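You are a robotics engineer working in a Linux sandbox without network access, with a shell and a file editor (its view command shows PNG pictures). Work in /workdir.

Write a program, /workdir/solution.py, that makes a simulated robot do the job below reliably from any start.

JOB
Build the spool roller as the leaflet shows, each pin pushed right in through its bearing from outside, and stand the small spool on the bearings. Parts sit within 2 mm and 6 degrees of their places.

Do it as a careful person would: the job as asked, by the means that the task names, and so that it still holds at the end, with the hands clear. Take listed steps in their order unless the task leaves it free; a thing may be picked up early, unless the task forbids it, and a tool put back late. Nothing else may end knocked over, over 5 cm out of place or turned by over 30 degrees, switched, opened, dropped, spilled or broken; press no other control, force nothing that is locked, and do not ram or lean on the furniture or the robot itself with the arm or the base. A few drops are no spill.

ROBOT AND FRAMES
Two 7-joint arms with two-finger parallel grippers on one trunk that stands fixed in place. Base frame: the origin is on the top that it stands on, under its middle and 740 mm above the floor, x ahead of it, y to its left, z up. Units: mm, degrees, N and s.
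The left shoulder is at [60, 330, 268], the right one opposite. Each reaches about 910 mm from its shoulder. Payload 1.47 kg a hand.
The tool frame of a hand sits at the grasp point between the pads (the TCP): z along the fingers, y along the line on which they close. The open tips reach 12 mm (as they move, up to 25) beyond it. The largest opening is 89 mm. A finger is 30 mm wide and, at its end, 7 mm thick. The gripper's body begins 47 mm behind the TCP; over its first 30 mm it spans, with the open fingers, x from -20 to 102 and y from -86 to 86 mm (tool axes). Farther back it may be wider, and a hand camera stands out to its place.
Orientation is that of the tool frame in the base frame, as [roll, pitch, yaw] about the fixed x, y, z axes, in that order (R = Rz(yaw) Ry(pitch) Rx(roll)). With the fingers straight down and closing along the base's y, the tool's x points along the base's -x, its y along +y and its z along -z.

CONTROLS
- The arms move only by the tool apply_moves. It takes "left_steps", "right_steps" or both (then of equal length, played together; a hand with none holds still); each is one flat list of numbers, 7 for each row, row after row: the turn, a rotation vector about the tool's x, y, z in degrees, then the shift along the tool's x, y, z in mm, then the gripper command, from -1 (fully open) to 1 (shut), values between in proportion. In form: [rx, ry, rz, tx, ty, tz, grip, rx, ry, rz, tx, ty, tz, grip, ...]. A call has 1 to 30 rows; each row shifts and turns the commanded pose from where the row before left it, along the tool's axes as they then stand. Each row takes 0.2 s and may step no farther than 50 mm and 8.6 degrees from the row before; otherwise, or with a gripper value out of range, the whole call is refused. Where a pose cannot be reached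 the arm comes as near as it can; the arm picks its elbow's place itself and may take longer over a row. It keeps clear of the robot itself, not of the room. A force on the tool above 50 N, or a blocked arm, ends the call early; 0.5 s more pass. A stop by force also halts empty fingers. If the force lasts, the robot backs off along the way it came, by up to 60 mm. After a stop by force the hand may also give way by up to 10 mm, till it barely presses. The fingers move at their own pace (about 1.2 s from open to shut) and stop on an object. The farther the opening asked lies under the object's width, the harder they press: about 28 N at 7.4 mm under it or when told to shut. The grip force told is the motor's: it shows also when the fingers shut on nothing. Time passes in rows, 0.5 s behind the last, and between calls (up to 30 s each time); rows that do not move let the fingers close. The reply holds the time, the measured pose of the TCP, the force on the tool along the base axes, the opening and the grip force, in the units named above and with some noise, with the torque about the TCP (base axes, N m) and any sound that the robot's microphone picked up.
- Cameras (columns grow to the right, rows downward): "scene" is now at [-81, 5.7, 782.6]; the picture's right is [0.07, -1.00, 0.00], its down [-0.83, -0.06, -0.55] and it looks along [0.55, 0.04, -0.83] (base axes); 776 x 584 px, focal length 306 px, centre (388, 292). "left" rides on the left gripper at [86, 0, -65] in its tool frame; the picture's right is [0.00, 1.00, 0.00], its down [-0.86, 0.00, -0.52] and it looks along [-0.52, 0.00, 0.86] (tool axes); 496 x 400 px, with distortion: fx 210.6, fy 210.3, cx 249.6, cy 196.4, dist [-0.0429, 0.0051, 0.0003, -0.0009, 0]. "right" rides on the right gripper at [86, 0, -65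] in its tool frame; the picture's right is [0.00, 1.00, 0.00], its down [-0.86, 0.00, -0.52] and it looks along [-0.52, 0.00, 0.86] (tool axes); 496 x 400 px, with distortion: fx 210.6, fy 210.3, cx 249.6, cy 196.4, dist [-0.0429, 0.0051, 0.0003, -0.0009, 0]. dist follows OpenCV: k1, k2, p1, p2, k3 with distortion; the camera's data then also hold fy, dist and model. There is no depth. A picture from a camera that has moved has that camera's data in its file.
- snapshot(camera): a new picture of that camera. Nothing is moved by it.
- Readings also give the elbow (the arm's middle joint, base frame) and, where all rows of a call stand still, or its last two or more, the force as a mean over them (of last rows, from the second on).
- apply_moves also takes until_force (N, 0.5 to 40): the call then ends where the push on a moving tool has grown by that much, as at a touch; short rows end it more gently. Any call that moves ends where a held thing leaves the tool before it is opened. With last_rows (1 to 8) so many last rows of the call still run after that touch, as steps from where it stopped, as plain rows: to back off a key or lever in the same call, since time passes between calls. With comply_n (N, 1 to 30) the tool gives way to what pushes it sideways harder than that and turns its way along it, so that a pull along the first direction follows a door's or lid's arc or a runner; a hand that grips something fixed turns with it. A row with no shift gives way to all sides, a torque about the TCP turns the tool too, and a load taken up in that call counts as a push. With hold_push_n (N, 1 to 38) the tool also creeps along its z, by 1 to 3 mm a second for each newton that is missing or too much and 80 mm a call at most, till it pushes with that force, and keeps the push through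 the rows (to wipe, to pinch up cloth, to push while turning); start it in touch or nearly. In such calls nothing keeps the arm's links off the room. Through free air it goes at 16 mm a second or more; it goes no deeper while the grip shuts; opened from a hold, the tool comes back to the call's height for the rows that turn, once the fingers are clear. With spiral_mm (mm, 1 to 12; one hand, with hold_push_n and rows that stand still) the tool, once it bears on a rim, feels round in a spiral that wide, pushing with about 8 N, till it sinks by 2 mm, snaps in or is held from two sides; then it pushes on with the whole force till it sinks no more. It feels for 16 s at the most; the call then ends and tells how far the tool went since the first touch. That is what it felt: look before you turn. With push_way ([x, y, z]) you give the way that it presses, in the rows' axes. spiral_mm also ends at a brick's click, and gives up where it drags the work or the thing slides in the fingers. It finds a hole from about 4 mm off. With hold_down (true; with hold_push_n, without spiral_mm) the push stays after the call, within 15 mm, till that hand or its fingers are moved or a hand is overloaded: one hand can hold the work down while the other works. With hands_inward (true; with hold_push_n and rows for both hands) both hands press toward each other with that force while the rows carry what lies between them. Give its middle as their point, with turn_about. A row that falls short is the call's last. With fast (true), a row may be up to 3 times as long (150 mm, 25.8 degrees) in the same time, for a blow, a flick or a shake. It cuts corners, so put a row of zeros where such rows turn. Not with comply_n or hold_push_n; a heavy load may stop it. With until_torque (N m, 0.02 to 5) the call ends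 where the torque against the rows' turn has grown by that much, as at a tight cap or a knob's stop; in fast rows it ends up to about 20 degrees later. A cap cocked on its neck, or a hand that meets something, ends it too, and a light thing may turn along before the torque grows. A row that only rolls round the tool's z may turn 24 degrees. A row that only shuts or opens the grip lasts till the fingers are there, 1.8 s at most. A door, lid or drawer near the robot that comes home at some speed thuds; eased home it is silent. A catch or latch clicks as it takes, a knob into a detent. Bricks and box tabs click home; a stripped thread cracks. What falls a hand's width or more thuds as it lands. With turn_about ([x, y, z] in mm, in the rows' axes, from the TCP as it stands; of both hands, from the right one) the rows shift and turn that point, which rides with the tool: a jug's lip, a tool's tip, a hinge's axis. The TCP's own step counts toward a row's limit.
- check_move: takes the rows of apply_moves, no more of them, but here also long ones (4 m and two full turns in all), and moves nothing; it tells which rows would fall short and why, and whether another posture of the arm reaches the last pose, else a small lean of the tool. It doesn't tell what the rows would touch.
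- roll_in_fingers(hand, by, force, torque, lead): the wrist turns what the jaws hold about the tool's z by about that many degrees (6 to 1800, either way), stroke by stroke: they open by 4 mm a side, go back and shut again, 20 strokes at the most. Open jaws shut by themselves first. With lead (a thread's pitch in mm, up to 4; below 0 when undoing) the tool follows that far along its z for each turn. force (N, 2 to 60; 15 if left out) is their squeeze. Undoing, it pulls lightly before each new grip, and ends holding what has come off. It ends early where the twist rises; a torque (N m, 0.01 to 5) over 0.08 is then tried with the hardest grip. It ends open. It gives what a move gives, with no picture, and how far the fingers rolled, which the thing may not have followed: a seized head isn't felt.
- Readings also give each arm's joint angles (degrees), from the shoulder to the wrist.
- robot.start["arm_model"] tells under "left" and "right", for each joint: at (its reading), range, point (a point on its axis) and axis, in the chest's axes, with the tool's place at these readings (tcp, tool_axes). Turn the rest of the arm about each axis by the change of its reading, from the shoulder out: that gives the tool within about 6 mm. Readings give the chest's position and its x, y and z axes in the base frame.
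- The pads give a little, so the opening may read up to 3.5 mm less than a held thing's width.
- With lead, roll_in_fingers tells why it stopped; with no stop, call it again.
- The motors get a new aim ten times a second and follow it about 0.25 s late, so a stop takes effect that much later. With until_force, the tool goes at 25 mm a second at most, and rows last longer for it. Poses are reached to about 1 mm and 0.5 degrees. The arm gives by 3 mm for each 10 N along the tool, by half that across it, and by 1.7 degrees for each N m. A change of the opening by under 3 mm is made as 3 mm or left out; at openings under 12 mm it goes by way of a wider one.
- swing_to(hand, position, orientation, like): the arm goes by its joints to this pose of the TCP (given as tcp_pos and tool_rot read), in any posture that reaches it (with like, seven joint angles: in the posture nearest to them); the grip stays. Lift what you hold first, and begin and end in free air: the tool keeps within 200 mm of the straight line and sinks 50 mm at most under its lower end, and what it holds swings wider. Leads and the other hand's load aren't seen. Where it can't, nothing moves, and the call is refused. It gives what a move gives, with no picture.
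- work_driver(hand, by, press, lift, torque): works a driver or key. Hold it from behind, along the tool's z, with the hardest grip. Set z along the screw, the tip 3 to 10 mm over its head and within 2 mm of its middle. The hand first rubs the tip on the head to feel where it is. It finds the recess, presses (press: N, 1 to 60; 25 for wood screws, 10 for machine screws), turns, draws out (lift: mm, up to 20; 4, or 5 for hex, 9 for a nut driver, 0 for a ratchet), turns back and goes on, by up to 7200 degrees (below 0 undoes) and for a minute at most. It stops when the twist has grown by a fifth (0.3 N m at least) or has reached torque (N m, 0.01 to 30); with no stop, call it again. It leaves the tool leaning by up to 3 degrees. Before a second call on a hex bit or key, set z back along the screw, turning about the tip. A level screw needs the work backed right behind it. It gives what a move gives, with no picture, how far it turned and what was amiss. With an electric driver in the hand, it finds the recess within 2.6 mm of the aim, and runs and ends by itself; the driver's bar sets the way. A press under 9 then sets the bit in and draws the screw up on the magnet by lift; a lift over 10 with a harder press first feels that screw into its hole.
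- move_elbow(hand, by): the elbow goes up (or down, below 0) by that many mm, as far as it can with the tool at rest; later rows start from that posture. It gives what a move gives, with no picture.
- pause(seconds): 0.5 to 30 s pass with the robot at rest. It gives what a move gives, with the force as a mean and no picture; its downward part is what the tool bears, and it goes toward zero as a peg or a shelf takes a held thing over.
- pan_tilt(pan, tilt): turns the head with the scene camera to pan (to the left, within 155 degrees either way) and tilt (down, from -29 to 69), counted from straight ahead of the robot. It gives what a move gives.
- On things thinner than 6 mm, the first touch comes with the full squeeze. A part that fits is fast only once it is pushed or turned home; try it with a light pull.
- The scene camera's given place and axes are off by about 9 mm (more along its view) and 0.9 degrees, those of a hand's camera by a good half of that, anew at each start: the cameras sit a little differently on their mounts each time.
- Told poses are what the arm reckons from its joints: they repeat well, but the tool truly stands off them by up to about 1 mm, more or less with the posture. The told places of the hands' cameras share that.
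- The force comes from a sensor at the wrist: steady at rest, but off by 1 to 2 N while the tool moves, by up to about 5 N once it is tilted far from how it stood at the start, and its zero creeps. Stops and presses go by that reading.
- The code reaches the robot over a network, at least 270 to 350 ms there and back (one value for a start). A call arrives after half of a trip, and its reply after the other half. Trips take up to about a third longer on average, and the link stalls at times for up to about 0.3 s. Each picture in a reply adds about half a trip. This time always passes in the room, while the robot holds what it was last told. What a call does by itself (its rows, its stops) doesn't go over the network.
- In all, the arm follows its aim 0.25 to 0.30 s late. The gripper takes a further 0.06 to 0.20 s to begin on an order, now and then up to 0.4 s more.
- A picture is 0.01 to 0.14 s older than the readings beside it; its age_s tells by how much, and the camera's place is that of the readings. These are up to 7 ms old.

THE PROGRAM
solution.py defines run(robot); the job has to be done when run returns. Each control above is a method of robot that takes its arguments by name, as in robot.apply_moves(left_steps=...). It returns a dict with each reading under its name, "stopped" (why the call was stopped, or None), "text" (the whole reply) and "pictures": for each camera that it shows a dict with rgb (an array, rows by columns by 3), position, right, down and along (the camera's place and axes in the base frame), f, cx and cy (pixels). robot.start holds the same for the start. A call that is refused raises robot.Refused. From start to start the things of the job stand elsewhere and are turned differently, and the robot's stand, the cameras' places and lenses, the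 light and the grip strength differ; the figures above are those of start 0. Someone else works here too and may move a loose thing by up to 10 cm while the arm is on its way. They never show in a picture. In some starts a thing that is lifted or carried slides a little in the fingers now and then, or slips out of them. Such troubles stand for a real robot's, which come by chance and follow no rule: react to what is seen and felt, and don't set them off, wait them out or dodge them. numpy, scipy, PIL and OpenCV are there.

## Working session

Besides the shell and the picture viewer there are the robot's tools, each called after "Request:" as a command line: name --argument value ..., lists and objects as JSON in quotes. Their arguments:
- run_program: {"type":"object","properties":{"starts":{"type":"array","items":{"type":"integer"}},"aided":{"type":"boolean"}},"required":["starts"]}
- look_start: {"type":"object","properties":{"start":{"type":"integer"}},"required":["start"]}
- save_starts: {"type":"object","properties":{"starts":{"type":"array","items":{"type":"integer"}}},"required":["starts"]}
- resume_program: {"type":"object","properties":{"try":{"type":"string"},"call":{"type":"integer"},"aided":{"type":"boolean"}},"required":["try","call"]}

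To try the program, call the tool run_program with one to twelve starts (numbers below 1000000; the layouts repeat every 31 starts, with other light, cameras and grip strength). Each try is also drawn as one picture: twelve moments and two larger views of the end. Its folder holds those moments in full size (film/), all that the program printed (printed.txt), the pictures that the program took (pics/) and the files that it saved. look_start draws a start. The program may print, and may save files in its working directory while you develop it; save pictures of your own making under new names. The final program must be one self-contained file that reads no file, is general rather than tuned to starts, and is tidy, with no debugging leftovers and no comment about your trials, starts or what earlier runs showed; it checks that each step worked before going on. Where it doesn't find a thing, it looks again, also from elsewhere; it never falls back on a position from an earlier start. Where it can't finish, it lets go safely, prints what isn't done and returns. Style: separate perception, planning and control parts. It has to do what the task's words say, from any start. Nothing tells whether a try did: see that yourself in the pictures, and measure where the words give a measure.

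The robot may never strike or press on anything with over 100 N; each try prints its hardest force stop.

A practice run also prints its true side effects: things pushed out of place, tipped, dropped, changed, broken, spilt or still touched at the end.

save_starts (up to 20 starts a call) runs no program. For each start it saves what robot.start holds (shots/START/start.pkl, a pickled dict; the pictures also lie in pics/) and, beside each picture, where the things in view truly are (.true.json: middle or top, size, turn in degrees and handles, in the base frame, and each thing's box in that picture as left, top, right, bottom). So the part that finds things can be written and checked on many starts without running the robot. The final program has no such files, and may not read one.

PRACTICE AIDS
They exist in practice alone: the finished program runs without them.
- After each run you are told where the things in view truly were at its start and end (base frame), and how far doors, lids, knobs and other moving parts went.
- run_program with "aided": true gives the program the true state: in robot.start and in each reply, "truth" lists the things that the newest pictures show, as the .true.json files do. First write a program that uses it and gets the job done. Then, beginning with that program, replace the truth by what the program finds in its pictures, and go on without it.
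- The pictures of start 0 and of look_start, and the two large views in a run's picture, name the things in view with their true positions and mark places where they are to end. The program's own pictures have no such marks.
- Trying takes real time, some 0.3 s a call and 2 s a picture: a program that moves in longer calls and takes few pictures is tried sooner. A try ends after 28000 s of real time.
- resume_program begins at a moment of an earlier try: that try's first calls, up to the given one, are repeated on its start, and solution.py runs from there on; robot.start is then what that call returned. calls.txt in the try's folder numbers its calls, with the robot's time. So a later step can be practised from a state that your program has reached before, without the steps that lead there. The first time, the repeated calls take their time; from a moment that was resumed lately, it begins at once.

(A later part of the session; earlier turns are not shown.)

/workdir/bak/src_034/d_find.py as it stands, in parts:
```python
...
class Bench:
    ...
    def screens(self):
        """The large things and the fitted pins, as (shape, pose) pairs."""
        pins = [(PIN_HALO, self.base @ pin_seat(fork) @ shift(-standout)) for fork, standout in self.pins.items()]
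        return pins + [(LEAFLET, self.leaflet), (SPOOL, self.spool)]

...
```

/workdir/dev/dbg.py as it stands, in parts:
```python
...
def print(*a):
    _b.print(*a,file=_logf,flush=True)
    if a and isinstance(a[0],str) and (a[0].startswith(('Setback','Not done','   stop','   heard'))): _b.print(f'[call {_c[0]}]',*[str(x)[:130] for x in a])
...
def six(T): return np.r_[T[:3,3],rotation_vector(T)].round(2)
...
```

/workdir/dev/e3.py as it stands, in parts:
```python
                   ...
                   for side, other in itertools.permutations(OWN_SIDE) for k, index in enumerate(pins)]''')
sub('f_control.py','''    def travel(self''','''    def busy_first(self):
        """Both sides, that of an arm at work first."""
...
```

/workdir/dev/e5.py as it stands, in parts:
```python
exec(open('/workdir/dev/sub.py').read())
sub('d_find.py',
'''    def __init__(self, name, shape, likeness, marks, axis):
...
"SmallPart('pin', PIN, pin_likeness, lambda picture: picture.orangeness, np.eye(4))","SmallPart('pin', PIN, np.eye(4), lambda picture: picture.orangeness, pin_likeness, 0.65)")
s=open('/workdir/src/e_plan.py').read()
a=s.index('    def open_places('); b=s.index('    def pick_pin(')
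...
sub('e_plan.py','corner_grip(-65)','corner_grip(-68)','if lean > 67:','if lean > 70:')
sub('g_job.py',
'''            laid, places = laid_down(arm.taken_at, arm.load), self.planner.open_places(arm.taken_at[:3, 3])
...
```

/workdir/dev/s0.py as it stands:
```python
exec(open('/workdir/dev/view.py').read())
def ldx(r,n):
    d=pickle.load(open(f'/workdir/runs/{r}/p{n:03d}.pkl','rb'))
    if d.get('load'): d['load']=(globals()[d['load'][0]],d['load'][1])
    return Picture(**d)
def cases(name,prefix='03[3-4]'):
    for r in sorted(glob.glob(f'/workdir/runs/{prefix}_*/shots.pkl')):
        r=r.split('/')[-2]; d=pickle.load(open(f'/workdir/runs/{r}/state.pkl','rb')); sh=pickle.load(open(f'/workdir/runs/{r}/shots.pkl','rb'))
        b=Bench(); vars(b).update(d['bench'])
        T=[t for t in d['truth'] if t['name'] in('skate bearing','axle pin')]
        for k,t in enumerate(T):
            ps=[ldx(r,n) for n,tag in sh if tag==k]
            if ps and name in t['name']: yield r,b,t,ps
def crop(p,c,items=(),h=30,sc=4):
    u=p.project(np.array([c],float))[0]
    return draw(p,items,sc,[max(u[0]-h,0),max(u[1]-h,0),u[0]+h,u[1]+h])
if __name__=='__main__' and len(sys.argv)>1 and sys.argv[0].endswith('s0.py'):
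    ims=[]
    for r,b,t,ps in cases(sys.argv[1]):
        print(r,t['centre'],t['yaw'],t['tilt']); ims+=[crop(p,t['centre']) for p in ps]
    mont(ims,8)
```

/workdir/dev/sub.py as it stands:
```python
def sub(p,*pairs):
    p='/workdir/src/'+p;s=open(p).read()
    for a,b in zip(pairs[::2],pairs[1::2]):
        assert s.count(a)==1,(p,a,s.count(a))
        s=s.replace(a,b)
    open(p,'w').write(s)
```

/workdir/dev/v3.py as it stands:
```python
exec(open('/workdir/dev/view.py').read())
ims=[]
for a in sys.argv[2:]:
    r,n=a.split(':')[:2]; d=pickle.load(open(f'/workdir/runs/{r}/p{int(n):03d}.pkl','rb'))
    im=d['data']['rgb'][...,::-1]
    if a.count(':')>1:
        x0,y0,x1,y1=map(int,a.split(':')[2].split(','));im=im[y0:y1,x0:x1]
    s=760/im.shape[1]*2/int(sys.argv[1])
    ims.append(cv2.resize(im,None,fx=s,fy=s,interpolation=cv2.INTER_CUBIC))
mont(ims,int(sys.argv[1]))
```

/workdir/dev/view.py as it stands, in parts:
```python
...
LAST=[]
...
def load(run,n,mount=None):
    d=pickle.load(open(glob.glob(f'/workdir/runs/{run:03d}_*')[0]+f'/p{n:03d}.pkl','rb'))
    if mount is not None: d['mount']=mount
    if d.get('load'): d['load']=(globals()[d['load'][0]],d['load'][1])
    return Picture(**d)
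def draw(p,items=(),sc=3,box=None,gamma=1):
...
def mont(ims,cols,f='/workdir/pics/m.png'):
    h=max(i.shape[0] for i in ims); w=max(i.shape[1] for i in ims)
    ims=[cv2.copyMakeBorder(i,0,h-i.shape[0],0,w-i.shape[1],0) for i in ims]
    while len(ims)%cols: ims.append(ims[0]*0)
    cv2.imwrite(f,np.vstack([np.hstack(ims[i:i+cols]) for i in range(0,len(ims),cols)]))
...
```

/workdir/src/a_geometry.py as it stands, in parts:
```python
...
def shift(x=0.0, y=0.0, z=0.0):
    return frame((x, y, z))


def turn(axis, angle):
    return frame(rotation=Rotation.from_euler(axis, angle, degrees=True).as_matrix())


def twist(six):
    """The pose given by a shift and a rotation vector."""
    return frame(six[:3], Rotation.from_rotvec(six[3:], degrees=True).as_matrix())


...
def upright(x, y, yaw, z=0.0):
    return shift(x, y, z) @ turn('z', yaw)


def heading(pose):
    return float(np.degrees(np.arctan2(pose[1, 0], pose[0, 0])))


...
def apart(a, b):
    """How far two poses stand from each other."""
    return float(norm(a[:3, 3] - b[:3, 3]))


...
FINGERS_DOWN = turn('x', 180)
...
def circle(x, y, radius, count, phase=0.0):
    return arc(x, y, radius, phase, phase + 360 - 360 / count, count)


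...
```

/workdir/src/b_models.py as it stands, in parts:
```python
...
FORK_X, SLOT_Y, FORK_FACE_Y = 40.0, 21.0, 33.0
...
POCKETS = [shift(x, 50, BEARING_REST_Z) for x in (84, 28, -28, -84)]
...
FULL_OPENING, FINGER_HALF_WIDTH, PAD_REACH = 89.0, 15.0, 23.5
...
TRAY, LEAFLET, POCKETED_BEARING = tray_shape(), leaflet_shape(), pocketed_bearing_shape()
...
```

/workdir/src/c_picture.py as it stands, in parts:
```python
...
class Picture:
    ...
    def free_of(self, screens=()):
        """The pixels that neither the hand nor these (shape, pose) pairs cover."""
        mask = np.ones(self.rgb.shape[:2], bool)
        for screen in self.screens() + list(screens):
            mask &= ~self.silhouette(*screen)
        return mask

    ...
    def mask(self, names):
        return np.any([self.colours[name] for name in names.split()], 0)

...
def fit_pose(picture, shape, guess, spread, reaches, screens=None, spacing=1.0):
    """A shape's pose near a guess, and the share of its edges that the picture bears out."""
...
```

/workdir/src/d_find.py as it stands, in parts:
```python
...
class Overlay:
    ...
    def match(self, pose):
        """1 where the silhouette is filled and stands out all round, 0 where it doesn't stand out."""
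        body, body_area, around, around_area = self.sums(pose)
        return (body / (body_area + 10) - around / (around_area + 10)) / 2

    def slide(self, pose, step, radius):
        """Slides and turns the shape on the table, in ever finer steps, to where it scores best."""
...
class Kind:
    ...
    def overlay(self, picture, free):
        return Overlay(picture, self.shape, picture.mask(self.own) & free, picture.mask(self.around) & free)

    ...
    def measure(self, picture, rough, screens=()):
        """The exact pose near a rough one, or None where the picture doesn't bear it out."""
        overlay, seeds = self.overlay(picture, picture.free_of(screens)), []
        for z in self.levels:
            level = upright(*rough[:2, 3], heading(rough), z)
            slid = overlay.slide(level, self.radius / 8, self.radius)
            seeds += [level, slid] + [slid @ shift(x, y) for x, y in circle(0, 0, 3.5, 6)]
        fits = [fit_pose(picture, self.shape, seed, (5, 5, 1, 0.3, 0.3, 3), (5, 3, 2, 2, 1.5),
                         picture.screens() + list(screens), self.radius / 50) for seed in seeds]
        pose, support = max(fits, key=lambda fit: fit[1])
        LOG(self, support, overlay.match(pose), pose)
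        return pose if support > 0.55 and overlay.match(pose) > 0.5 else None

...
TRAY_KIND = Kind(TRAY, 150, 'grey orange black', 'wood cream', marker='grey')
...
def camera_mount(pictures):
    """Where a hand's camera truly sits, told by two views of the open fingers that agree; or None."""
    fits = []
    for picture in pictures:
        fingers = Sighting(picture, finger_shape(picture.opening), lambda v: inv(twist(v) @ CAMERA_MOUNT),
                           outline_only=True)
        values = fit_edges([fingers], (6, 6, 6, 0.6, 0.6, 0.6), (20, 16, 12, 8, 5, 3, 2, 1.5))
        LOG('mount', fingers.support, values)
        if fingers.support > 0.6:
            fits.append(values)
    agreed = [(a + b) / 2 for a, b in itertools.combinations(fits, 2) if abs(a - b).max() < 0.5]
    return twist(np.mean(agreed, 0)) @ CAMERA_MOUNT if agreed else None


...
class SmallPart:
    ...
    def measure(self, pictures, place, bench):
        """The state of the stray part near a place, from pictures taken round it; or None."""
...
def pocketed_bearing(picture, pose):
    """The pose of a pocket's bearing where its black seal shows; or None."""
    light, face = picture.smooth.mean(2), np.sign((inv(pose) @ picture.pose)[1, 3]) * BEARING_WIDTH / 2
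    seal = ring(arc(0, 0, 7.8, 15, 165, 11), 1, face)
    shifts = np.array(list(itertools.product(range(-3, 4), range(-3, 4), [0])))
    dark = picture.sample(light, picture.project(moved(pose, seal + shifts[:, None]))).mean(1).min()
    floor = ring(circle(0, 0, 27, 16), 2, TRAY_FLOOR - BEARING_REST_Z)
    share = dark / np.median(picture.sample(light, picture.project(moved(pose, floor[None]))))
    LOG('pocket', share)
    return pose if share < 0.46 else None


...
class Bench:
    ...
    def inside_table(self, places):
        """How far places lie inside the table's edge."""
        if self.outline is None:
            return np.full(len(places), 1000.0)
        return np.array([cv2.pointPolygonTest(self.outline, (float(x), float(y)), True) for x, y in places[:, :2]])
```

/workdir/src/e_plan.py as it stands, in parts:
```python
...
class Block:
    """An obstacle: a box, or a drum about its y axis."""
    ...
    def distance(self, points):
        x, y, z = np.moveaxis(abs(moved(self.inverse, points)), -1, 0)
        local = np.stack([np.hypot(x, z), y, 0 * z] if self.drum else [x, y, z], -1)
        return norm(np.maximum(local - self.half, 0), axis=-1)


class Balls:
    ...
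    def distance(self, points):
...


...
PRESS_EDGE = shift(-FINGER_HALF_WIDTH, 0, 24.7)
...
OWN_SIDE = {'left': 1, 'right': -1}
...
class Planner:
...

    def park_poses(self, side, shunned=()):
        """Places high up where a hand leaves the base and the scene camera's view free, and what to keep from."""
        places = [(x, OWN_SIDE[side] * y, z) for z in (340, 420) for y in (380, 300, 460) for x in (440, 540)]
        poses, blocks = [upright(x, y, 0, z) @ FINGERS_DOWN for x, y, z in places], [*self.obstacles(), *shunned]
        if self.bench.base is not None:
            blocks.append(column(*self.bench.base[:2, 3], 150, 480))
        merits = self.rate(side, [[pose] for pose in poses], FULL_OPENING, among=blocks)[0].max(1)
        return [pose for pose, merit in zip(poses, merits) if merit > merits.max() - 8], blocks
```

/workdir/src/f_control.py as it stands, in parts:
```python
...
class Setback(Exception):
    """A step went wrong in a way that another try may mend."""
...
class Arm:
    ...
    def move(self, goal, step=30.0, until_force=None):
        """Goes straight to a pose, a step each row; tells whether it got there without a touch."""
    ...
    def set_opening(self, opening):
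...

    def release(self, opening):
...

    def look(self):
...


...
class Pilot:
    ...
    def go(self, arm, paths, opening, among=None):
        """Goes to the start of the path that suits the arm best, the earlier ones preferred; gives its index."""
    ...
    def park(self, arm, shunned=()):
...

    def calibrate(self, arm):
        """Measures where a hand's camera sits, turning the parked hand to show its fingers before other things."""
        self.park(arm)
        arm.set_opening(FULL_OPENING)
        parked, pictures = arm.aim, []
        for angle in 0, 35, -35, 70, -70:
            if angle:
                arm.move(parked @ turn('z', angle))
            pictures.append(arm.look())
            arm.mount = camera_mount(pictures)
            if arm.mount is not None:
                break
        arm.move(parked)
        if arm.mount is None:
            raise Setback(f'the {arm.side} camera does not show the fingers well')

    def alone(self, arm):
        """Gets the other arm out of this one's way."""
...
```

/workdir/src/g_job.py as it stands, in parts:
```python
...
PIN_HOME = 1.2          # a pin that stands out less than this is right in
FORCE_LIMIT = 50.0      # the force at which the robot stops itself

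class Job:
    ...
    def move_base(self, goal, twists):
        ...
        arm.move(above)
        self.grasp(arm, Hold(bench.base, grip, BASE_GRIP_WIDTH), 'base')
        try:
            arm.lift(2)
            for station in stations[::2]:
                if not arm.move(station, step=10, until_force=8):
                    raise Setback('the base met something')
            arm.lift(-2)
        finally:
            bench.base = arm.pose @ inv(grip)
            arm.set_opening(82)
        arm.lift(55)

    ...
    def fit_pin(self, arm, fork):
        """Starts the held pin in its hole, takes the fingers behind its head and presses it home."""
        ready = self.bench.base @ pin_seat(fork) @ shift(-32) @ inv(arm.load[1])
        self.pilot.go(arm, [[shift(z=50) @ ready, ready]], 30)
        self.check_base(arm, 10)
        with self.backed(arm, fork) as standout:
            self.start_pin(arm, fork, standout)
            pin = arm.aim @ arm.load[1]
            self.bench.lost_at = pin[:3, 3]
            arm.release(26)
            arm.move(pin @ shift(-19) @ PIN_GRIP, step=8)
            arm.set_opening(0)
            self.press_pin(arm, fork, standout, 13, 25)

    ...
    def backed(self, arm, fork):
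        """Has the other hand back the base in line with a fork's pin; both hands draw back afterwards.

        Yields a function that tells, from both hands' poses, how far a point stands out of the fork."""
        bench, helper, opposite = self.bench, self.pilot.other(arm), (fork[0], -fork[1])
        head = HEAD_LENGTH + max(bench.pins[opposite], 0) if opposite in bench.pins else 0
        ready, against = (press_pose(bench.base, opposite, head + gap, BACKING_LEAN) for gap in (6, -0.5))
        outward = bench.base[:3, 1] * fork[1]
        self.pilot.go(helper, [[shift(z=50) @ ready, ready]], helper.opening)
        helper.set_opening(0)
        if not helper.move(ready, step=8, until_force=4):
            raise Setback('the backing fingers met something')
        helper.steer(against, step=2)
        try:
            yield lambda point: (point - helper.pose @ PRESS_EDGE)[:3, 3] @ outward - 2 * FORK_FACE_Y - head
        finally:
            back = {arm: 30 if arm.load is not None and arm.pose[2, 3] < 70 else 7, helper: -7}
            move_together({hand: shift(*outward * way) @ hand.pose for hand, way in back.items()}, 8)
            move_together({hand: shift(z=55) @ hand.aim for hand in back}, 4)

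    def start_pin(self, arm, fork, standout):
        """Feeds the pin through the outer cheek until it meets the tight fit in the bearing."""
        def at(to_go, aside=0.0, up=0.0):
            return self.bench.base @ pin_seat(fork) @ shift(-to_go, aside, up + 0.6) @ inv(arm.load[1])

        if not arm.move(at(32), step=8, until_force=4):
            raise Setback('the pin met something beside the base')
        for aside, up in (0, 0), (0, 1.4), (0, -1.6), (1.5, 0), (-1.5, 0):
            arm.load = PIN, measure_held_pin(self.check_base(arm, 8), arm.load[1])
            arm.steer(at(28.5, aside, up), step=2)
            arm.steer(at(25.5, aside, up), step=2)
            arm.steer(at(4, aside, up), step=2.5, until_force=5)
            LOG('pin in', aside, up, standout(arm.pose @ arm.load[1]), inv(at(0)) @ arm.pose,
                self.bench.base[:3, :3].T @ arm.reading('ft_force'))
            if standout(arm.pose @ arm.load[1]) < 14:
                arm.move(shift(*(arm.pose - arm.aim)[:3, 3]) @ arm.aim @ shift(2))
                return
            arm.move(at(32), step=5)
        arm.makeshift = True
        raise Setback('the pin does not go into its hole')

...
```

```bash
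cd /workdir && for s in 46 47 48 50 51 54 55 56 57 58; do echo "--- $s"; grep mount runs/037_start$s/log.txt | awk '{$1="";print}' | awk '!s[$0]++' | tail -9; done; python dev/v3.py 3 037_start57:15 037_start57:20 037_start55:65
```

```text
--- 46
 mount 0.85 [-3.67 1.47 -0.61 -0.28 0.12 -0.14]
 mount 0.86 [-3.6 1.42 -0.72 -0.2 -0.1 -0.19]
 mount 0.56 [-7.99 4.81 4.37 -0.83 -0.02 -0.05]
 mount 0.76 [-7.66 5.08 4.48 -0.37 -0.02 -0.13]
 mount 0.73 [-7.65 5.15 4.51 -0.21 0.17 0.1 ]
--- 47
 mount 0.57 [-4.03 -0.87 4.17 0.54 -0.05 -0.57]
 mount 0.77 [-3.92 -0.6 5.06 0.11 0.06 -0.31]
 mount 0.82 [-3.9 -0.66 5.16 -0.04 0.05 -0.36]
 mount 0.86 [ 3.89 -2.4 -5.54 0.29 -0.13 -0.07]
 mount 0.83 [ 3.83 -2.43 -5.56 0.24 0.01 -0.17]
--- 48
 mount 0.80 [ 3.1 5.53 6.35 0.01 -0.31 -0.1 ]
 mount 0.82 [ 3.19 5.58 6.26 0.15 -0.05 0.05]
 mount 0.92 [ 3.03 -0.2 -4.21 0.3 -0.18 0.16]
 mount 0.88 [ 2.97 -0.25 -4.21 0.24 -0.06 0.09]
--- 50
 mount 0.84 [ 0.09 2.7 -4.69 0.1 0.05 -0.38]
 mount 0.86 [ 0.17 2.59 -4.72 0.07 0. -0.5 ]
 mount 0.78 [-2.57 0.16 1.63 -0.05 -0.03 0.24]
 mount 0.82 [-2.56 0.14 1.67 -0.06 0.01 0.18]
--- 51
 mount 0.71 [-7.41 -1.07 3.87 0.49 0.15 -0.67]
 mount 0.76 [-7.26 -0.61 5.42 -0.21 0.1 -0.11]
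 mount 0.72 [-7.31 -0.61 5.44 -0.22 0.11 -0.1 ]
 mount 0.79 [ 1.34 -3.27 -1.57 0.12 -0.15 -0.2 ]
 mount 0.80 [ 1.34 -3.27 -1.56 0.12 0.01 -0.15]
--- 54
 mount 0.80 [ 5.32 1.16 -1.54 -0.19 0.37 0.16]
 mount 0.92 [ 5.25 1.16 -1.44 -0.27 0.19 0.21]
 mount 0.78 [-5. 0.94 -2.26 0.23 0.19 -0.43]
 mount 0.82 [-5.09 0.93 -2.25 0.18 0.21 -0.5 ]
--- 55
 mount 0.82 [-0.51 0.77 10.6 -0.2 0.29 0.37]
 mount 0.50 [-0.07 -0.59 -6.21 1.14 -0.16 -0.98]
 mount 0.54 [-0.08 -0.52 -5.2 1.17 0.15 -0.89]
 mount 0.61 [-0.51 -0.53 7.1 1.29 0.46 -0.89]
 mount 0.72 [-0.43 -0.55 7.36 1.06 0.46 -1.06]
 mount 0.74 [-0.51 -0.02 8.76 0.47 0.21 -0.49]
 mount 0.59 [-0.15 -0.69 -4.71 1.56 0.32 -1.1 ]
 mount 0.51 [-0.07 -0.44 -4.99 1.03 0.01 -0.77]
 mount 0.69 [-0.41 -0.54 7.08 1.27 0.61 -0.92]
--- 56
 mount 0.86 [-1.82 -2.12 3.88 -0.18 -0.06 0.13]
 mount 0.79 [-1.74 -2.21 3.77 -0.27 0.06 -0.02]
 mount 0.79 [ 8.01 2.41 -0.99 -0.42 -0.09 -0.02]
 mount 0.93 [ 7.88 2.38 -0.98 -0.47 0.02 -0.07]
--- 57
 mount 0.81 [ 4.79 4.04 1.61 -0.3 -0.42 -0.35]
 mount 0.83 [ 4.85 4.02 1.49 -0.33 -0.05 -0.37]
 mount 0.82 [-3.46 2.64 0.55 -0.18 -0.04 0.26]
 mount 0.89 [-3.55 2.57 0.68 -0.25 0.08 0.17]
--- 58
 mount 0.51 [ 1.06 5.19 6.97 -1.96 -0.39 0.53]
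 mount 0.47 [ 1.01 4.73 5.07 -0.5 0.11 -0.32]
 mount 0.45 [ -1.86 5.83 -10.75 1.37 -0.07 -1.42]
 mount 0.62 [-2.1 6.36 7.09 0.49 0.01 -0.62]
 mount 0.29 [ 2.04 2.94 -0.74 2.07 0.24 -1.34]
 mount 0.53 [ 1.14 5.28 6.99 -1.89 -0.4 0.59]
 mount 0.76 [-2.13 6.53 7.48 0.37 0. -0.45]
 mount 0.44 [ -1.59 5.9 -11.59 1.41 0.14 -1.58]
 mount 0.61 [-2.14 6.34 7.12 0.51 0. -0.65]
```

View /workdir/pics/m.png

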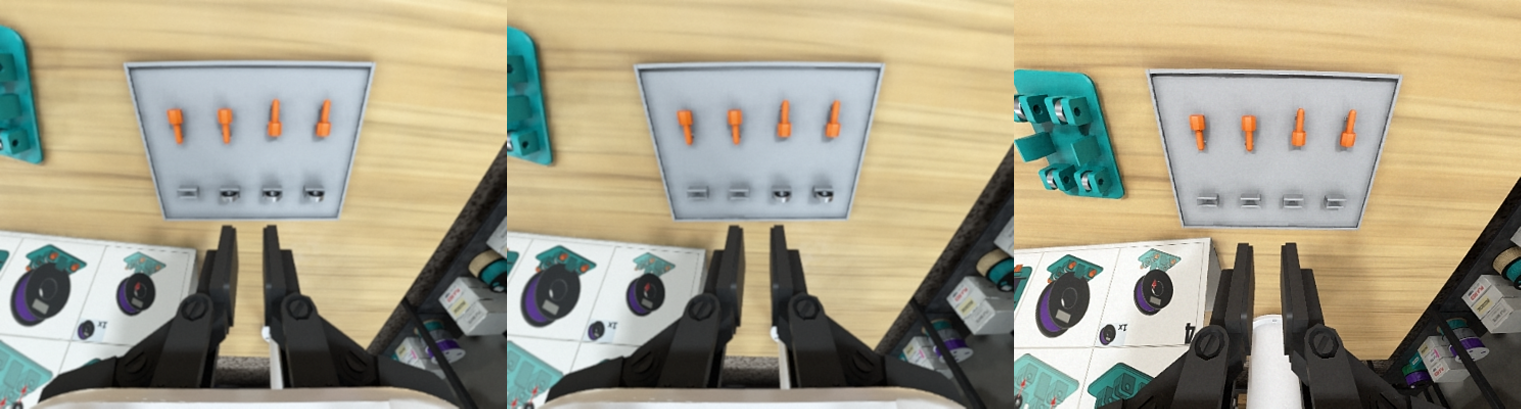

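```bash
cd /workdir && grep TRAY_KIND runs/037_start57/log.txt; grep -h TRAY_KIND runs/037*/log.txt runs/030*/log.txt | awk '{print $3,$4}' | sort | uniq -c | sort -k3 -n | head -12; cat > /tmp/t.py <<'E'
exec(open('/workdir/dev/s0.py').read().split("if __name__")[0])
p=ldx('037_start57',20)
a=twist([458.47,-219.8,-0.49,0.31,0.6,94.09]); 
b,s=fit_pose(p,TRAY,upright(463,-219,94),(5,5,1,.3,.3,3),(2,2,1.5),spacing=3); print(six(b),s)
o=TRAY_KIND.overlay(p,p.free_of()); print(o.match(a),o.match(b),six(o.slide(b,150/8,150)))
m=np.dstack([p.mask('grey'),p.mask('wood'),p.mask('cream')]).astype(np.uint8)*255
mont([draw(p,[(TRAY,a)],4,[110,45,385,230]),draw(p,[(TRAY,b)],4,[110,45,385,230]),cv2.resize(m[45:230,110:385],None,fx=4,fy=4,interpolation=0)],2)
E
python /tmp/t.py
```

```text
   [p10] TRAY_KIND 0.81 0.86 [ 459.64 -221.49   -3.71   -0.23    0.23   94.18]
   [p15] TRAY_KIND 0.72 0.87 [ 459.33 -219.47   -0.43   -0.25    0.87   94.02]
   [p20] TRAY_KIND 0.90 0.86 [ 458.47 -219.8    -0.49    0.31    0.6    94.09]
      1 0.86 0.85
      1 0.81 0.86
      1 0.90 0.86
      1 0.72 0.87
      1 0.88 0.94
      2 0.95 0.96
      2 0.97 0.96
      4 0.99 0.96
      1 0.70 0.97
      2 0.93 0.97
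      4 0.94 0.97
      4 1.00 0.97
[ 462.16 -219.66   -0.67    0.32    0.36   94.04] 0.9667405764966741
0.8600280698257017 0.9702412714934407 [ 463.34 -220.84   -0.67    0.32    0.36   94.49]
```

View /workdir/pics/m.png

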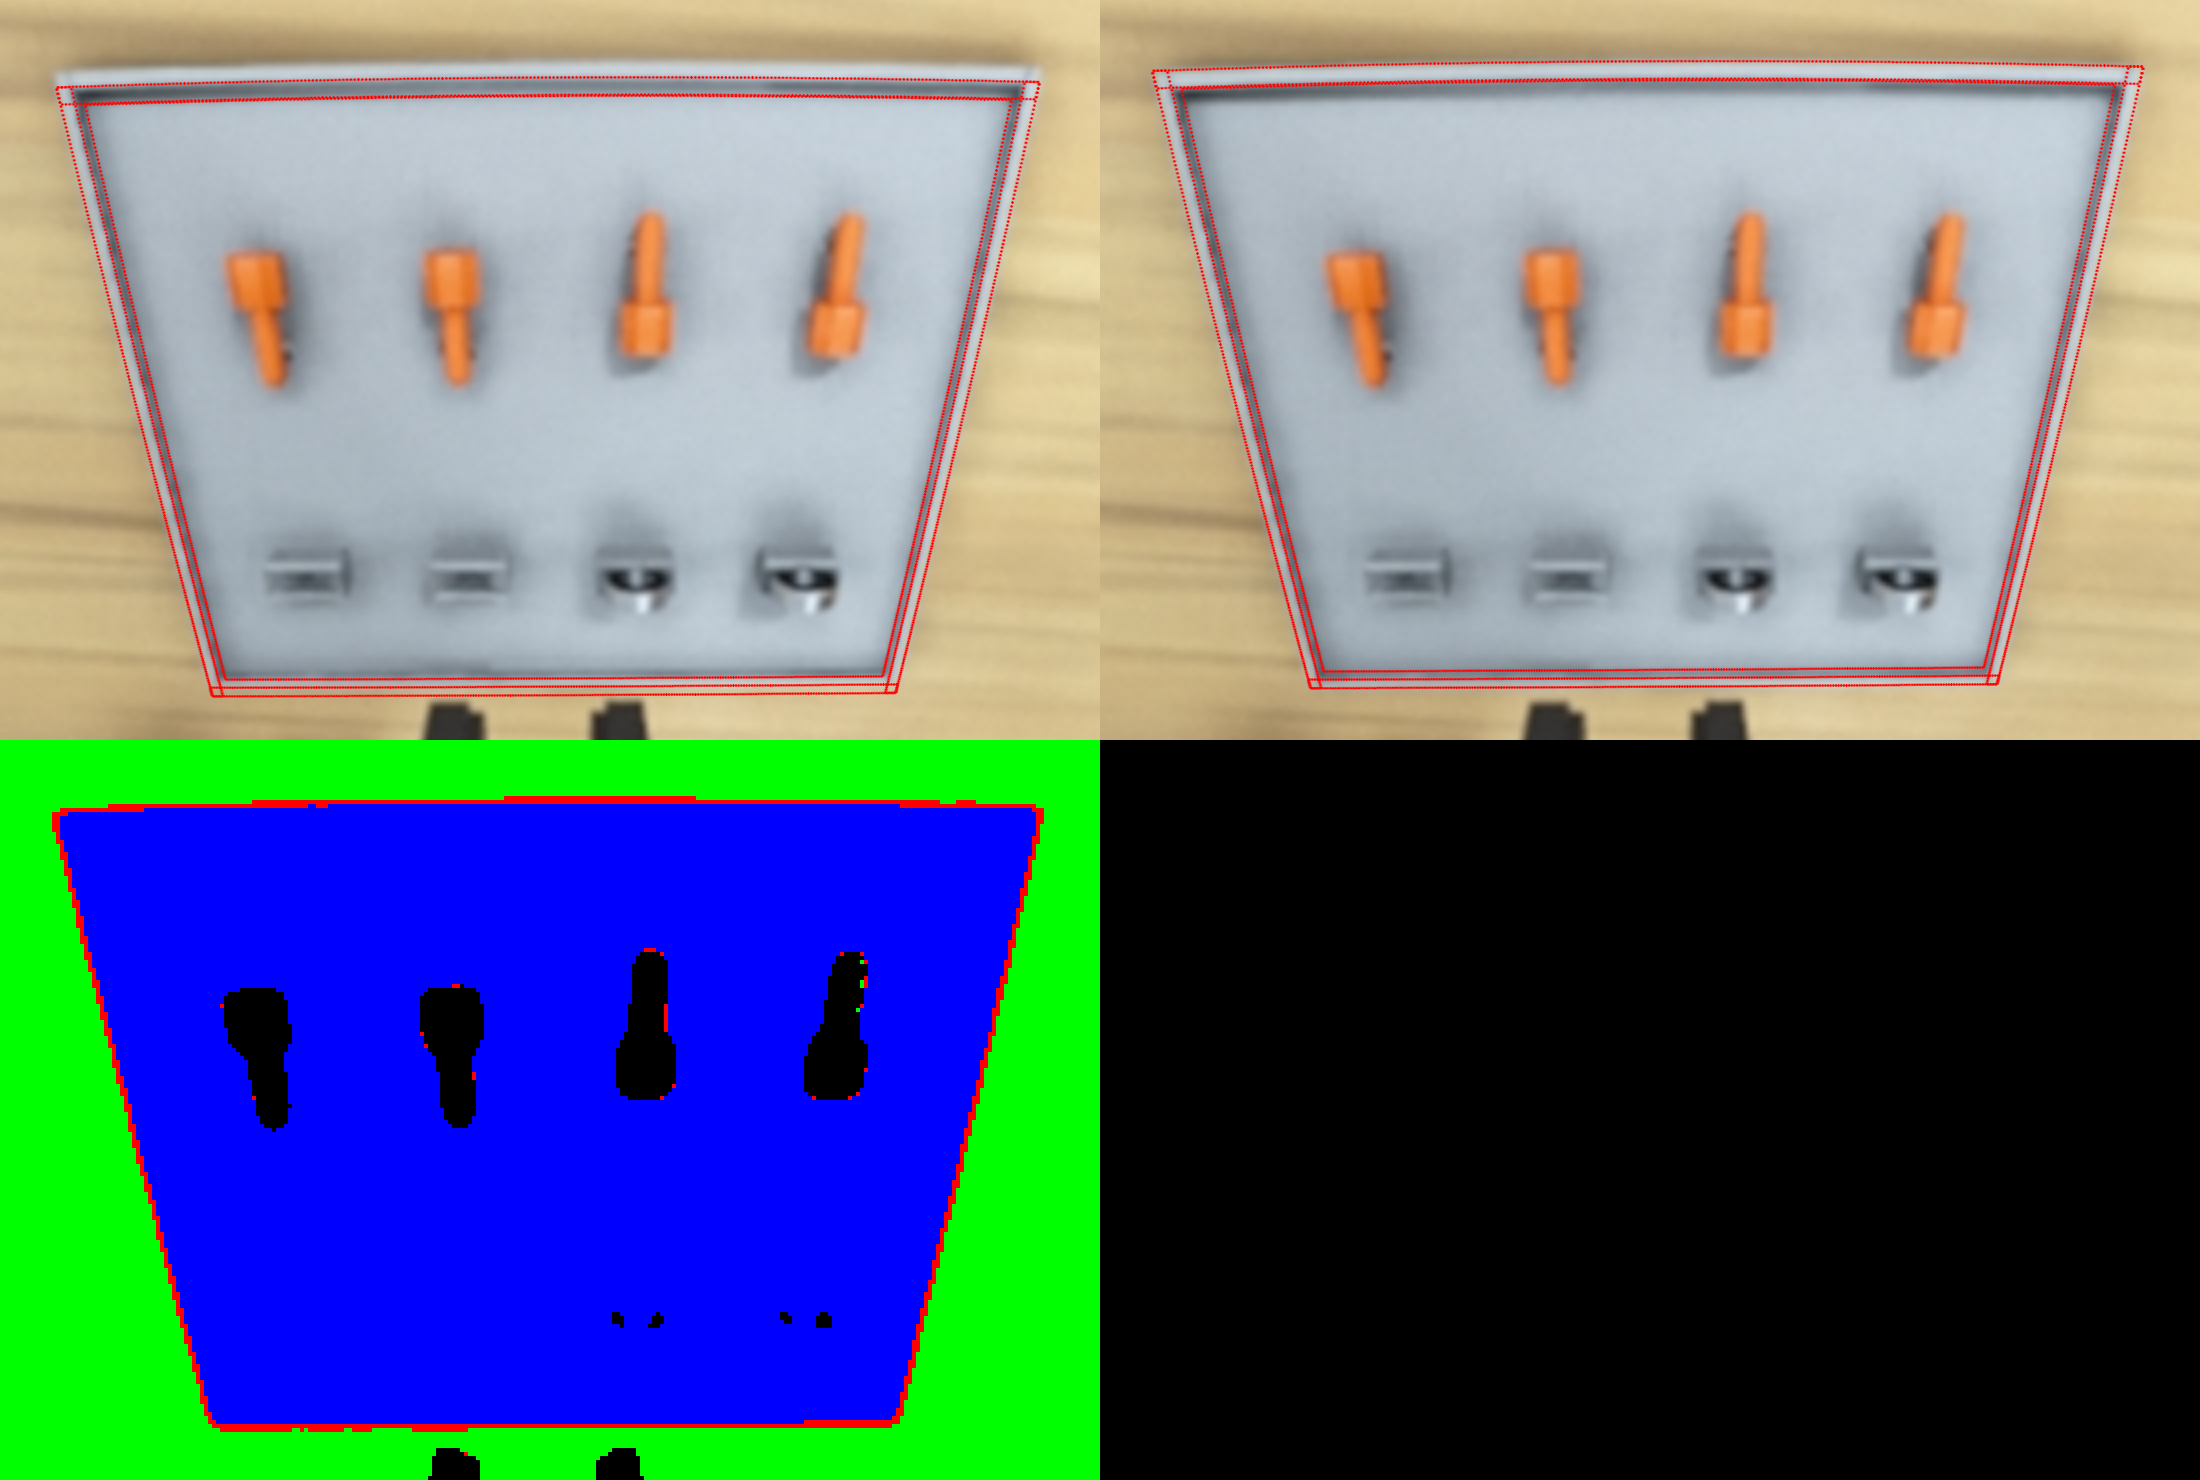

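```bash
cd /workdir && cat > /tmp/e4.py <<'E'
exec(open('/workdir/dev/sub.py').read())
sub('d_find.py',
'''            seeds += [level, slid] + [slid @ shift(x, y) for x, y in circle(0, 0, 3.5, 6)]
        fits = [fit_pose(picture, self.shape, seed, (5, 5, 1, 0.3, 0.3, 3), (5, 3, 2, 2, 1.5),
                         picture.screens() + list(screens), self.radius / 50) for seed in seeds]
        pose, support = max(fits, key=lambda fit: fit[1])
''','''            seeds += [(level, 5), (slid, 5), (slid, 2)] + [(slid @ shift(x, y), 4) for x, y in circle(0, 0, 3.5, 6)]
        fits = [fit_pose(picture, self.shape, seed, (5, 5, 1, 0.3, 0.3, 3), (reach, min(reach, 3), 2, 2, 1.5),
                         picture.screens() + list(screens), self.radius / 50) for seed, reach in seeds]
        pose, support = max(fits, key=lambda fit: fit[1] + overlay.match(fit[0]))
''',
'itertools.product(range(-3, 4), range(-3, 4), [0])','itertools.product(range(-3, 4), range(-5, 6), [0])',
'fingers.support > 0.6','fingers.support > 0.68')
sub('f_control.py',
'''        """Measures where a hand's camera sits, turning the parked hand to show its fingers before other things."""
        self.park(arm)
        arm.set_opening(FULL_OPENING)
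        parked, pictures = arm.aim, []
        for angle in 0, 35, -35, 70, -70:
            if angle:
                arm.move(parked @ turn('z', angle))
            pictures.append(arm.look())
            arm.mount = camera_mount(pictures)
            if arm.mount is not None:
                break
        arm.move(parked)
        if arm.mount is None:
            raise Setback(f'the {arm.side} camera does not show the fingers well')
''','''        """Measures where a hand's camera sits, from views of its fingers against different parts of the table."""
        self.alone(arm).set_opening(FULL_OPENING)
        pictures = []
        for pose in self.planner.finger_views(arm.side):
            with suppress(NoWay):
                self.go(arm, [[pose]], FULL_OPENING)
                pictures.append(arm.look())
                arm.mount = camera_mount(pictures)
            if arm.mount is not None:
                return
        raise Setback(f'the {arm.side} camera does not show the fingers well')
''')
sub('e_plan.py',
'''    def park_poses(''','''    def finger_views(self, side):
        """Tool poses in which a hand's camera sees the fingers against the table or a tray, away from the spool."""
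        bench = self.bench
        grid = np.array([(x, OWN_SIDE[side] * y, 0.0) for x in range(400, 641, 40) for y in range(-100, 401, 50)])
        scores = np.min([bench.inside_table(grid), Block(bench.leaflet, (210, 97, 0)).distance(grid),
                         norm(grid - bench.spool[:3, 3], axis=1) - 130], 0)
        return [upright(*grid[k, :2], yaw, 130) @ shift(60) @ turn('y', -45) @ FINGERS_DOWN
                for k, yaw in zip(np.argsort(-scores), OWN_SIDE[side] * np.array([-30, 0, -60, -15, -45, 15, -75, 30]))]

    def park_poses(''')
sub('g_job.py',
'''        finally:
            back = {arm: 30 if''','''        finally:
            if arm.load is not None and standout(arm.pose @ arm.load[1]) < PIN_STARTED:
                arm.release(26)
            back = {arm: 30 if''',
'''        try:
            yield lambda point: (point - helper.pose @ PRESS_EDGE)[:3, 3] @ outward - 2 * FORK_FACE_Y - head
''','''
        def standout(point):
            return (point - helper.pose @ PRESS_EDGE)[:3, 3] @ outward - 2 * FORK_FACE_Y - head

        try:
            yield standout
''',
'''arm.load[1]) < 14:''','''arm.load[1]) < PIN_STARTED:''',
'''FORCE_LIMIT = 50.0 ''','''PIN_STARTED = 18.5      # one that stands out less than this is well into the outer cheek
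FORCE_LIMIT = 50.0 ''',
'''            self.start_pin(arm, fork, standout)
''','''            to_go = self.start_pin(arm, fork, standout)
''',
'''standout, 13, 25)''','''standout, max(to_go, 13), 25)''',
'''                arm.move(shift(*(arm.pose - arm.aim)[:3, 3]) @ arm.aim @ shift(2))
                return
''','''                arm.move(shift(*(arm.pose - arm.aim)[:3, 3]) @ arm.aim @ shift(2))
                return standout(arm.pose @ arm.load[1])
''',
'''until it meets the tight fit in the bearing."""''','''until it meets the tight fit; tells how far it has still to go."""''')
E
python /tmp/e4.py; cat > /tmp/t.py <<'E'
exec(open('/workdir/dev/s0.py').read().split("if __name__")[0])
import re,time
sh=[]
for f in sorted(glob.glob('/workdir/runs/037*/log.txt')+glob.glob('/workdir/runs/030*/log.txt')):
    r=f.split('/')[-2]; out=[]
    for m in list(re.finditer(r'\[p(\d+)\] TRAY_KIND (\S+) (\S+) \[(.*)\]',open(f).read()))[:5]:
        old=twist(np.array(m[4].split(),float)); p=ldx(r,int(m[1])); t=time.time()
        new=TRAY_KIND.measure(p,shift(3,2)@old); L=list(LAST)
        if new is None: out.append('None'); continue
        out.append(f'{L[1]:.2f}/{L[2]:.2f} d{apart(old,new):.1f}')
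        for pk in POCKETS: pocketed_bearing(p,upright(*new[:2,3],heading(new))@pk); sh.append(LAST[1])
    print(r,*out,f'{time.time()-t:.1f}s' if out else '')
print(np.histogram(sh,np.arange(0.1,0.9,0.03)))
E
python /tmp/t.py
```

```text
030_start1 1.00/0.97 d0.0 0.99/0.97 d0.0 0.99/0.97 d0.0 0.99/0.98 d0.0 1.00/0.98 d0.0 0.2s
030_start10 0.99/0.97 d0.0 0.98/0.97 d0.0 0.99/0.97 d0.0 0.99/0.97 d0.0 0.99/0.97 d0.0 0.2s
030_start12 0.94/0.97 d0.0 0.99/0.97 d0.0 0.99/0.97 d0.0 0.99/0.97 d0.0 0.99/0.97 d0.0 0.2s
030_start13 0.96/0.98 d0.0 0.93/0.97 d0.0 0.98/0.97 d0.0 0.94/0.97 d0.0 0.96/0.98 d0.0 0.2s
030_start14 0.97/0.98 d0.0 0.99/0.97 d0.0 0.97/0.97 d0.0 0.99/0.97 d0.0 0.98/0.97 d0.0 0.3s
030_start2 0.97/0.97 d0.0 0.95/0.97 d0.0 0.96/0.96 d0.0 0.97/0.97 d0.0 0.95/0.97 d0.0 0.2s
030_start4 0.99/0.97 d0.0 0.97/0.97 d0.0 0.97/0.97 d0.0 0.98/0.97 d0.0 0.98/0.97 d0.0 0.3s
030_start5 
030_start6 0.95/0.97 d0.0 0.97/0.97 d0.0 0.95/0.97 d0.0 0.96/0.97 d0.0 0.96/0.97 d0.0 0.3s
030_start7 0.99/0.97 d5.4 0.99/0.97 d0.0 0.99/0.97 d0.0 0.99/0.97 d0.0 0.99/0.97 d0.0 0.2s
030_start8 0.99/0.97 d0.0 0.98/0.98 d0.1 0.99/0.98 d0.0 0.99/0.96 d0.0 0.99/0.98 d0.0 0.3s
030_start9 0.99/0.93 d0.0 0.99/0.93 d0.0 1.00/0.93 d0.0 0.99/0.93 d0.0 0.99/0.94 d0.0 0.2s
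037_start46 0.98/0.97 d0.0 0.99/0.97 d0.0 0.97/0.97 d0.0 1.00/0.98 d0.0 0.98/0.97 d0.0 0.2s
037_start47 0.98/0.97 d0.0 0.96/0.97 d0.0 0.98/0.98 d0.0 0.98/0.97 d0.0 0.98/0.98 d0.0 0.2s
037_start48 0.97/0.97 d0.0 0.98/0.97 d0.0 0.97/0.96 d0.0 0.99/0.98 d0.0 0.95/0.96 d0.0 0.2s
037_start49 
037_start50 0.97/0.97 d0.0 0.98/0.97 d0.0 0.98/0.97 d0.0 0.95/0.96 d0.0 0.97/0.97 d0.0 0.2s
037_start51 0.97/0.97 d0.0 0.99/0.98 d0.0 0.97/0.98 d0.0 0.99/0.98 d0.0 0.98/0.97 d0.0 0.2s
037_start53 0.97/0.98 d0.0 0.96/0.97 d0.0 0.96/0.97 d0.0 0.98/0.98 d0.0 0.96/0.98 d0.0 0.2s
037_start54 0.99/0.97 d1.3 0.98/0.97 d0.0 0.99/0.98 d0.0 1.00/0.97 d0.0 0.98/0.97 d0.0 0.2s
037_start55 0.99/0.97 d4.0 0.99/0.98 d0.0 0.99/0.97 d0.0 0.98/0.97 d0.0 0.99/0.97 d0.0 0.2s
037_start56 0.99/0.98 d0.0 0.96/0.97 d0.0 0.96/0.98 d0.0 0.95/0.97 d0.0 0.96/0.98 d0.0 0.2s
037_start57 0.94/0.96 d4.7 0.96/0.96 d3.0 0.97/0.97 d3.7 0.2s
037_start58 0.99/0.97 d0.0 0.99/0.97 d0.0 0.98/0.97 d0.0 0.99/0.97 d0.0 0.99/0.97 d0.0 0.2s
(array([ 0,  0,  0,  7, 35, 55, 93, 26,  6,  1,  0,  0,  0,  7, 29, 51, 76, 34, 11,  1,  0,  0,  0,  0,  0,  0]), array([0.1 , 0.13, 0.16, 0.19, 0.22, 0.25, 0.28, 0.31, 0.34, 0.37, 0.4 , 0.43, 0.46, 0.49, 0.52, 0.55, 0.58, 0.61, 0.64, 0.67, 0.7 , 0.73, 0.76, 0.79, 0.82, 0.85, 0.88]))
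```

```bash
cd /workdir && sed -i 's/share < 0.46/share < 0.44/' src/d_find.py; grep -n -B8 -A14 "Setback" runs/037_start46/log.txt | grep -v "pocket" | sed 's/  */ /g' | cut -c1-150; echo; grep -v "route\|teal in\|press \|mount\|== recover\|== inspect\|BASE_KIND\|pocket" runs/037_start51/log.txt | awk '/== fetch_pin/{f=1} f' | sed 's/  */ /g' | cut -c1-140 | head -90; grep TRAY_KIND runs/037_start50/log.txt
```

```text
148- [p31] racked pin 0.90 0.74 [ 0.22 0.18 0. 0. 0. -0.28]
149- [p31] racked pin 0.88 0.83 [ 0.3 0.33 0. 0. 0. -0.52]
150- [p31] racked pin 0.89 0.91 [-0.28 -0.59 0. 0. 0. -0.29]
151- [p31] racked pin 0.88 0.78 [-0.22 -0.45 0. 0. 0. -0.82]
152- [p31] route right [ 471.92 -293.1 95.9 3.85 -179.96 -0. ] [ 88.89 18.05 -83.83 138. 26.75 43.2 162.75] [ 0 150]
153- [p32] racked pin 0.00 0.17 [ 1.21 -2.37 0. 0. 0. -4.95]
154:Setback: the pin is not where it was.
155-== recover [] t 269.5 call 167
156-== inspect [] t 274.5 call 169
157- [p32] route right [449.53 38.96 115. 180. 0.28 0. ] [ 43.43 20.02 0.01 110.51 -0. 49.47 43.25] [40 40]
158- [p33] BASE_KIND 0.81 0.94 [479.66 39.04 0.12 0.28 -0.44 0.19]
159- [p33] teal in slot (-1, -1) 0.01 1.00
160- [p33] teal in slot (-1, 1) 0.00 1.00
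161- [p33] teal in slot (1, -1) 0.00 1.00
162- [p33] teal in slot (1, 1) 0.00 1.00
163-== fetch_pin [['left', 'right']] t 281.9 call 174
164- [p33] route right [ 454.34 -209.76 200. 179.93 5.15 0. ] [ 16.97 -9.05 -0.03 131.6 -0. 57.45 13.65] [0 0]
165- [p34] TRAY_KIND 0.98 0.97 [ 444.41 -210.53 -0. -0.18 -0.38 93.2 ]

== fetch_pin [['left', 'right']] t 266.2 call 164
 [p32] TRAY_KIND 0.98 0.97 [ 461.04 -305.93 -0.25 -0.26 0.06 84.93]
 [p32] racked pin 0.88 0.76 [ 0.2 0.2 0. 0. 0. -0.15]
 [p32] racked pin 0.86 0.85 [ 0.33 0.28 0. 0. 0. -0.45]
 [p32] racked pin 0.88 0.95 [-0.34 -0.36 0. 0. 0. -0.54]
 [p32] racked pin 0.89 0.85 [-0.26 -0.31 0. 0. 0. -0.62]
 [p33] racked pin 0.98 0.89 [-1.76 -0.13 0. 0. 0. 0.8 ]
 [p33] grasp [-0.63 -0.02 0.1 -0.4 0.1 -0.09] 14.70 [-0.2 -0.2 0.5]
== fit_pin [(-1, -1)] t 288.7 call 176
 [p35] held pin 0.06 [0. 0. 0.75 0. 1. 0. ] 0.33
 [p35] pin in 0 0 13.60 [12.64 -0.17 0.11 0.05 -0.16 -0.02] [-0.04 -0.14 0.8 ]
 [p36] standout (-1, -1) 0.50 0.84 [-0.02 -0.15 -0.11 6.89 -0.07 -0.51]
== fetch_pin [['left', 'right']] t 349.7 call 213
 [p37] TRAY_KIND 0.99 0.97 [ 461. -306.3 -0.01 -0.29 -0.01 84.96]
 [p37] racked pin 0.89 0.82 [0.14 0.05 0. 0. 0. 0.03]
 [p37] racked pin 0.86 0.89 [ 0.33 0.16 0. 0. 0. -0.57]
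 [p37] racked pin 0.88 0.93 [-0.37 -0.35 0. 0. 0. -0.4 ]
 [p37] racked pin 0.00 0.06 [-0.05 -2.97 0. 0. 0. -6.09]
 [p38] racked pin 0.98 0.90 [-1.57 0.24 0. 0. 0. 0.6 ]
 [p38] grasp [-0.26 0.32 -0.2 0.3 0.1 0.36] 14.70 [ 0.1 -0.2 0.4]
== fit_pin [(1, -1)] t 373.8 call 226
 [p40] held pin 0.05 [0. 0. 0.75 0. 1. 0. ] 0.33
 [p40] pin in 0 0 12.49 [10.19 -0.08 0.26 0.25 -0.15 0.2 ] [-0.12 -0.41 0.2 ]
 [p41] standout (-1, -1) 0.25 0.86 [-0.05 -0.12 -0.07 10.04 -0. -0.34]
 [p41] standout (1, -1) 0.25 0.71 [-0.12 0.08 -0.08 -9.55 -0.21 0.21]
== fetch_pin [['left']] t 437.9 call 265
 [p42] TRAY_KIND 1.00 0.98 [ 461.11 -306.44 -0.12 -0.21 -0.25 84.93]
 [p42] racked pin 0.88 0.79 [ 0.3 -0.12 0. 0. 0. -0.11]
 [p42] racked pin 0.87 0.86 [ 0.42 0.02 0. 0. 0. -0.6 ]
 [p42] racked pin 0.00 0.10 [ 0.41 -1.79 0. 0. 0. -5.51]
 [p42] racked pin 0.00 0.05 [ 0.77 -1.58 0. 0. 0. -5.14]
== move_base [(180, -180)] t 442.5 call 268
 [p43] grasp [-0.02 0.04 0.03 0.07 -0.35 -0.09] 61.90 [-1.1 -0.7 2.1]
 [p44] standout (1, 1) -1.00 0.72 [ 1.54 -0.35 -0.23 10.14 0.38 -0.43]
== fetch_pin [['left', 'right']] t 476.2 call 287
 [p45] TRAY_KIND 0.95 0.98 [ 461.13 -306.53 -0.07 0.07 -0.06 84.95]
 [p45] racked pin 0.86 0.79 [ 0.38 -0.05 0. 0. 0. -0.12]
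 [p45] racked pin 0.88 0.84 [ 0.48 -0.02 0. 0. 0. -0.17]
 [p45] racked pin 0.00 0.09 [-0.04 -1.1 0. 0. 0. -4.7 ]
 [p45] racked pin 0.00 0.08 [-0.04 -2.19 0. 0. 0. -5.57]
== fetch_stray [['left', 'right']] t 482.1 call 290
== find_stray [] t 482.1 call 290
 [p46] suspects [[ 0.79 486.89 49.29 13. ]]
 [p49] stray 0.44 0.46 [486.13 41.77 20.92 158.32 -44.32] [486.4 42.03 21.44 154.18 -48.09]
 measured None truth []
 [p50] suspects []
 [p51] suspects [[ 0.76 499.89 47.39 13. ]]
 [p54] stray 0.48 0.39 [ 488.3 40.62 32.24 -178.7 62.82] [ 488.19 40.22 32.41 -177.79 62.96]
 measured None truth []
 [p55] suspects []
 [p56] suspects []
 [p57] suspects []
 [p58] suspects [[ 0.64 492.7 29.56 13. ]]
 [p61] stray 0.46 0.47 [496.8 37.84 20.91 -29.82 -43.8 ] [495.18 37.2 20.3 -30.22 -51.44]
 measured None truth []
 [p62] suspects []
 [p63] suspects [[ 0.65 479.42 35.54 13. ]]
 [p66] stray 0.47 0.45 [ 488.06 40.69 31.93 -166.68 55.64] [ 487.16 39.64 32.29 -168.65 53.84]
 measured None truth []
 [p67] suspects []
 [p68] suspects []
 [p69] suspects []
 [p70] suspects []
 [p71] suspects []
 [p72] suspects []
 [p72] suspects []
 [p73] suspects []
 [p73] suspects []
 [p74] suspects []
 [p75] suspects []
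 [p76] suspects []
 [p76] suspects []
 [p76] suspects []
 [p77] suspects []
 [p77] suspects []
 [p78] suspects []
 [p79] suspects []
 [p80] suspects []
 [p81] suspects []
 [p82] suspects []
 [p83] suspects []
 [p84] suspects []
 [p85] suspects []
 [p86] suspects []
Setback: a pin is not found.
 [p87] standout (-1, 1) -0.50 0.88 [ 0.01 0.04 -0.13 -9.45 0.05 0.25]
 [p87] standout (1, 1) 0.50 0.82 [-0.19 -0. -0.03 10.35 0.12 -0.21]
== fetch_pin [['right']] t 818.8 call 475
 [p88] TRAY_KIND 0.99 0.98 [ 461.23 -306.59 0.03 -0.04 0. 84.97]
 [p88] racked pin 0.87 0.78 [ 0.33 -0.05 0. 0. 0. -0.4 ]
   [p10] TRAY_KIND 0.97 0.97 [ 446.02 -212.85    0.14    0.05    0.01   85.4 ]
   [p15] TRAY_KIND 0.98 0.97 [ 446.11 -212.6     0.03   -0.03   -0.05   85.39]
   [p20] TRAY_KIND 0.98 0.97 [ 446.29 -212.62    0.06   -0.24    0.1    85.45]
   [p25] TRAY_KIND 0.95 0.96 [ 452.99 -212.89    0.03   -0.23    0.14   86.07]
   [p30] TRAY_KIND 0.97 0.97 [ 453.   -212.64    0.24    0.06   -0.09   86.05]
   [p35] TRAY_KIND 0.98 0.97 [ 453.01 -212.81    0.21   -0.05    0.06   86.06]
   [p40] TRAY_KIND 0.99 0.96 [ 452.91 -212.85    0.22   -0.04    0.06   86.07]
   [p45] TRAY_KIND 0.98 0.97 [ 453.03 -212.47   -0.12   -0.24   -0.07   86.05]
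```

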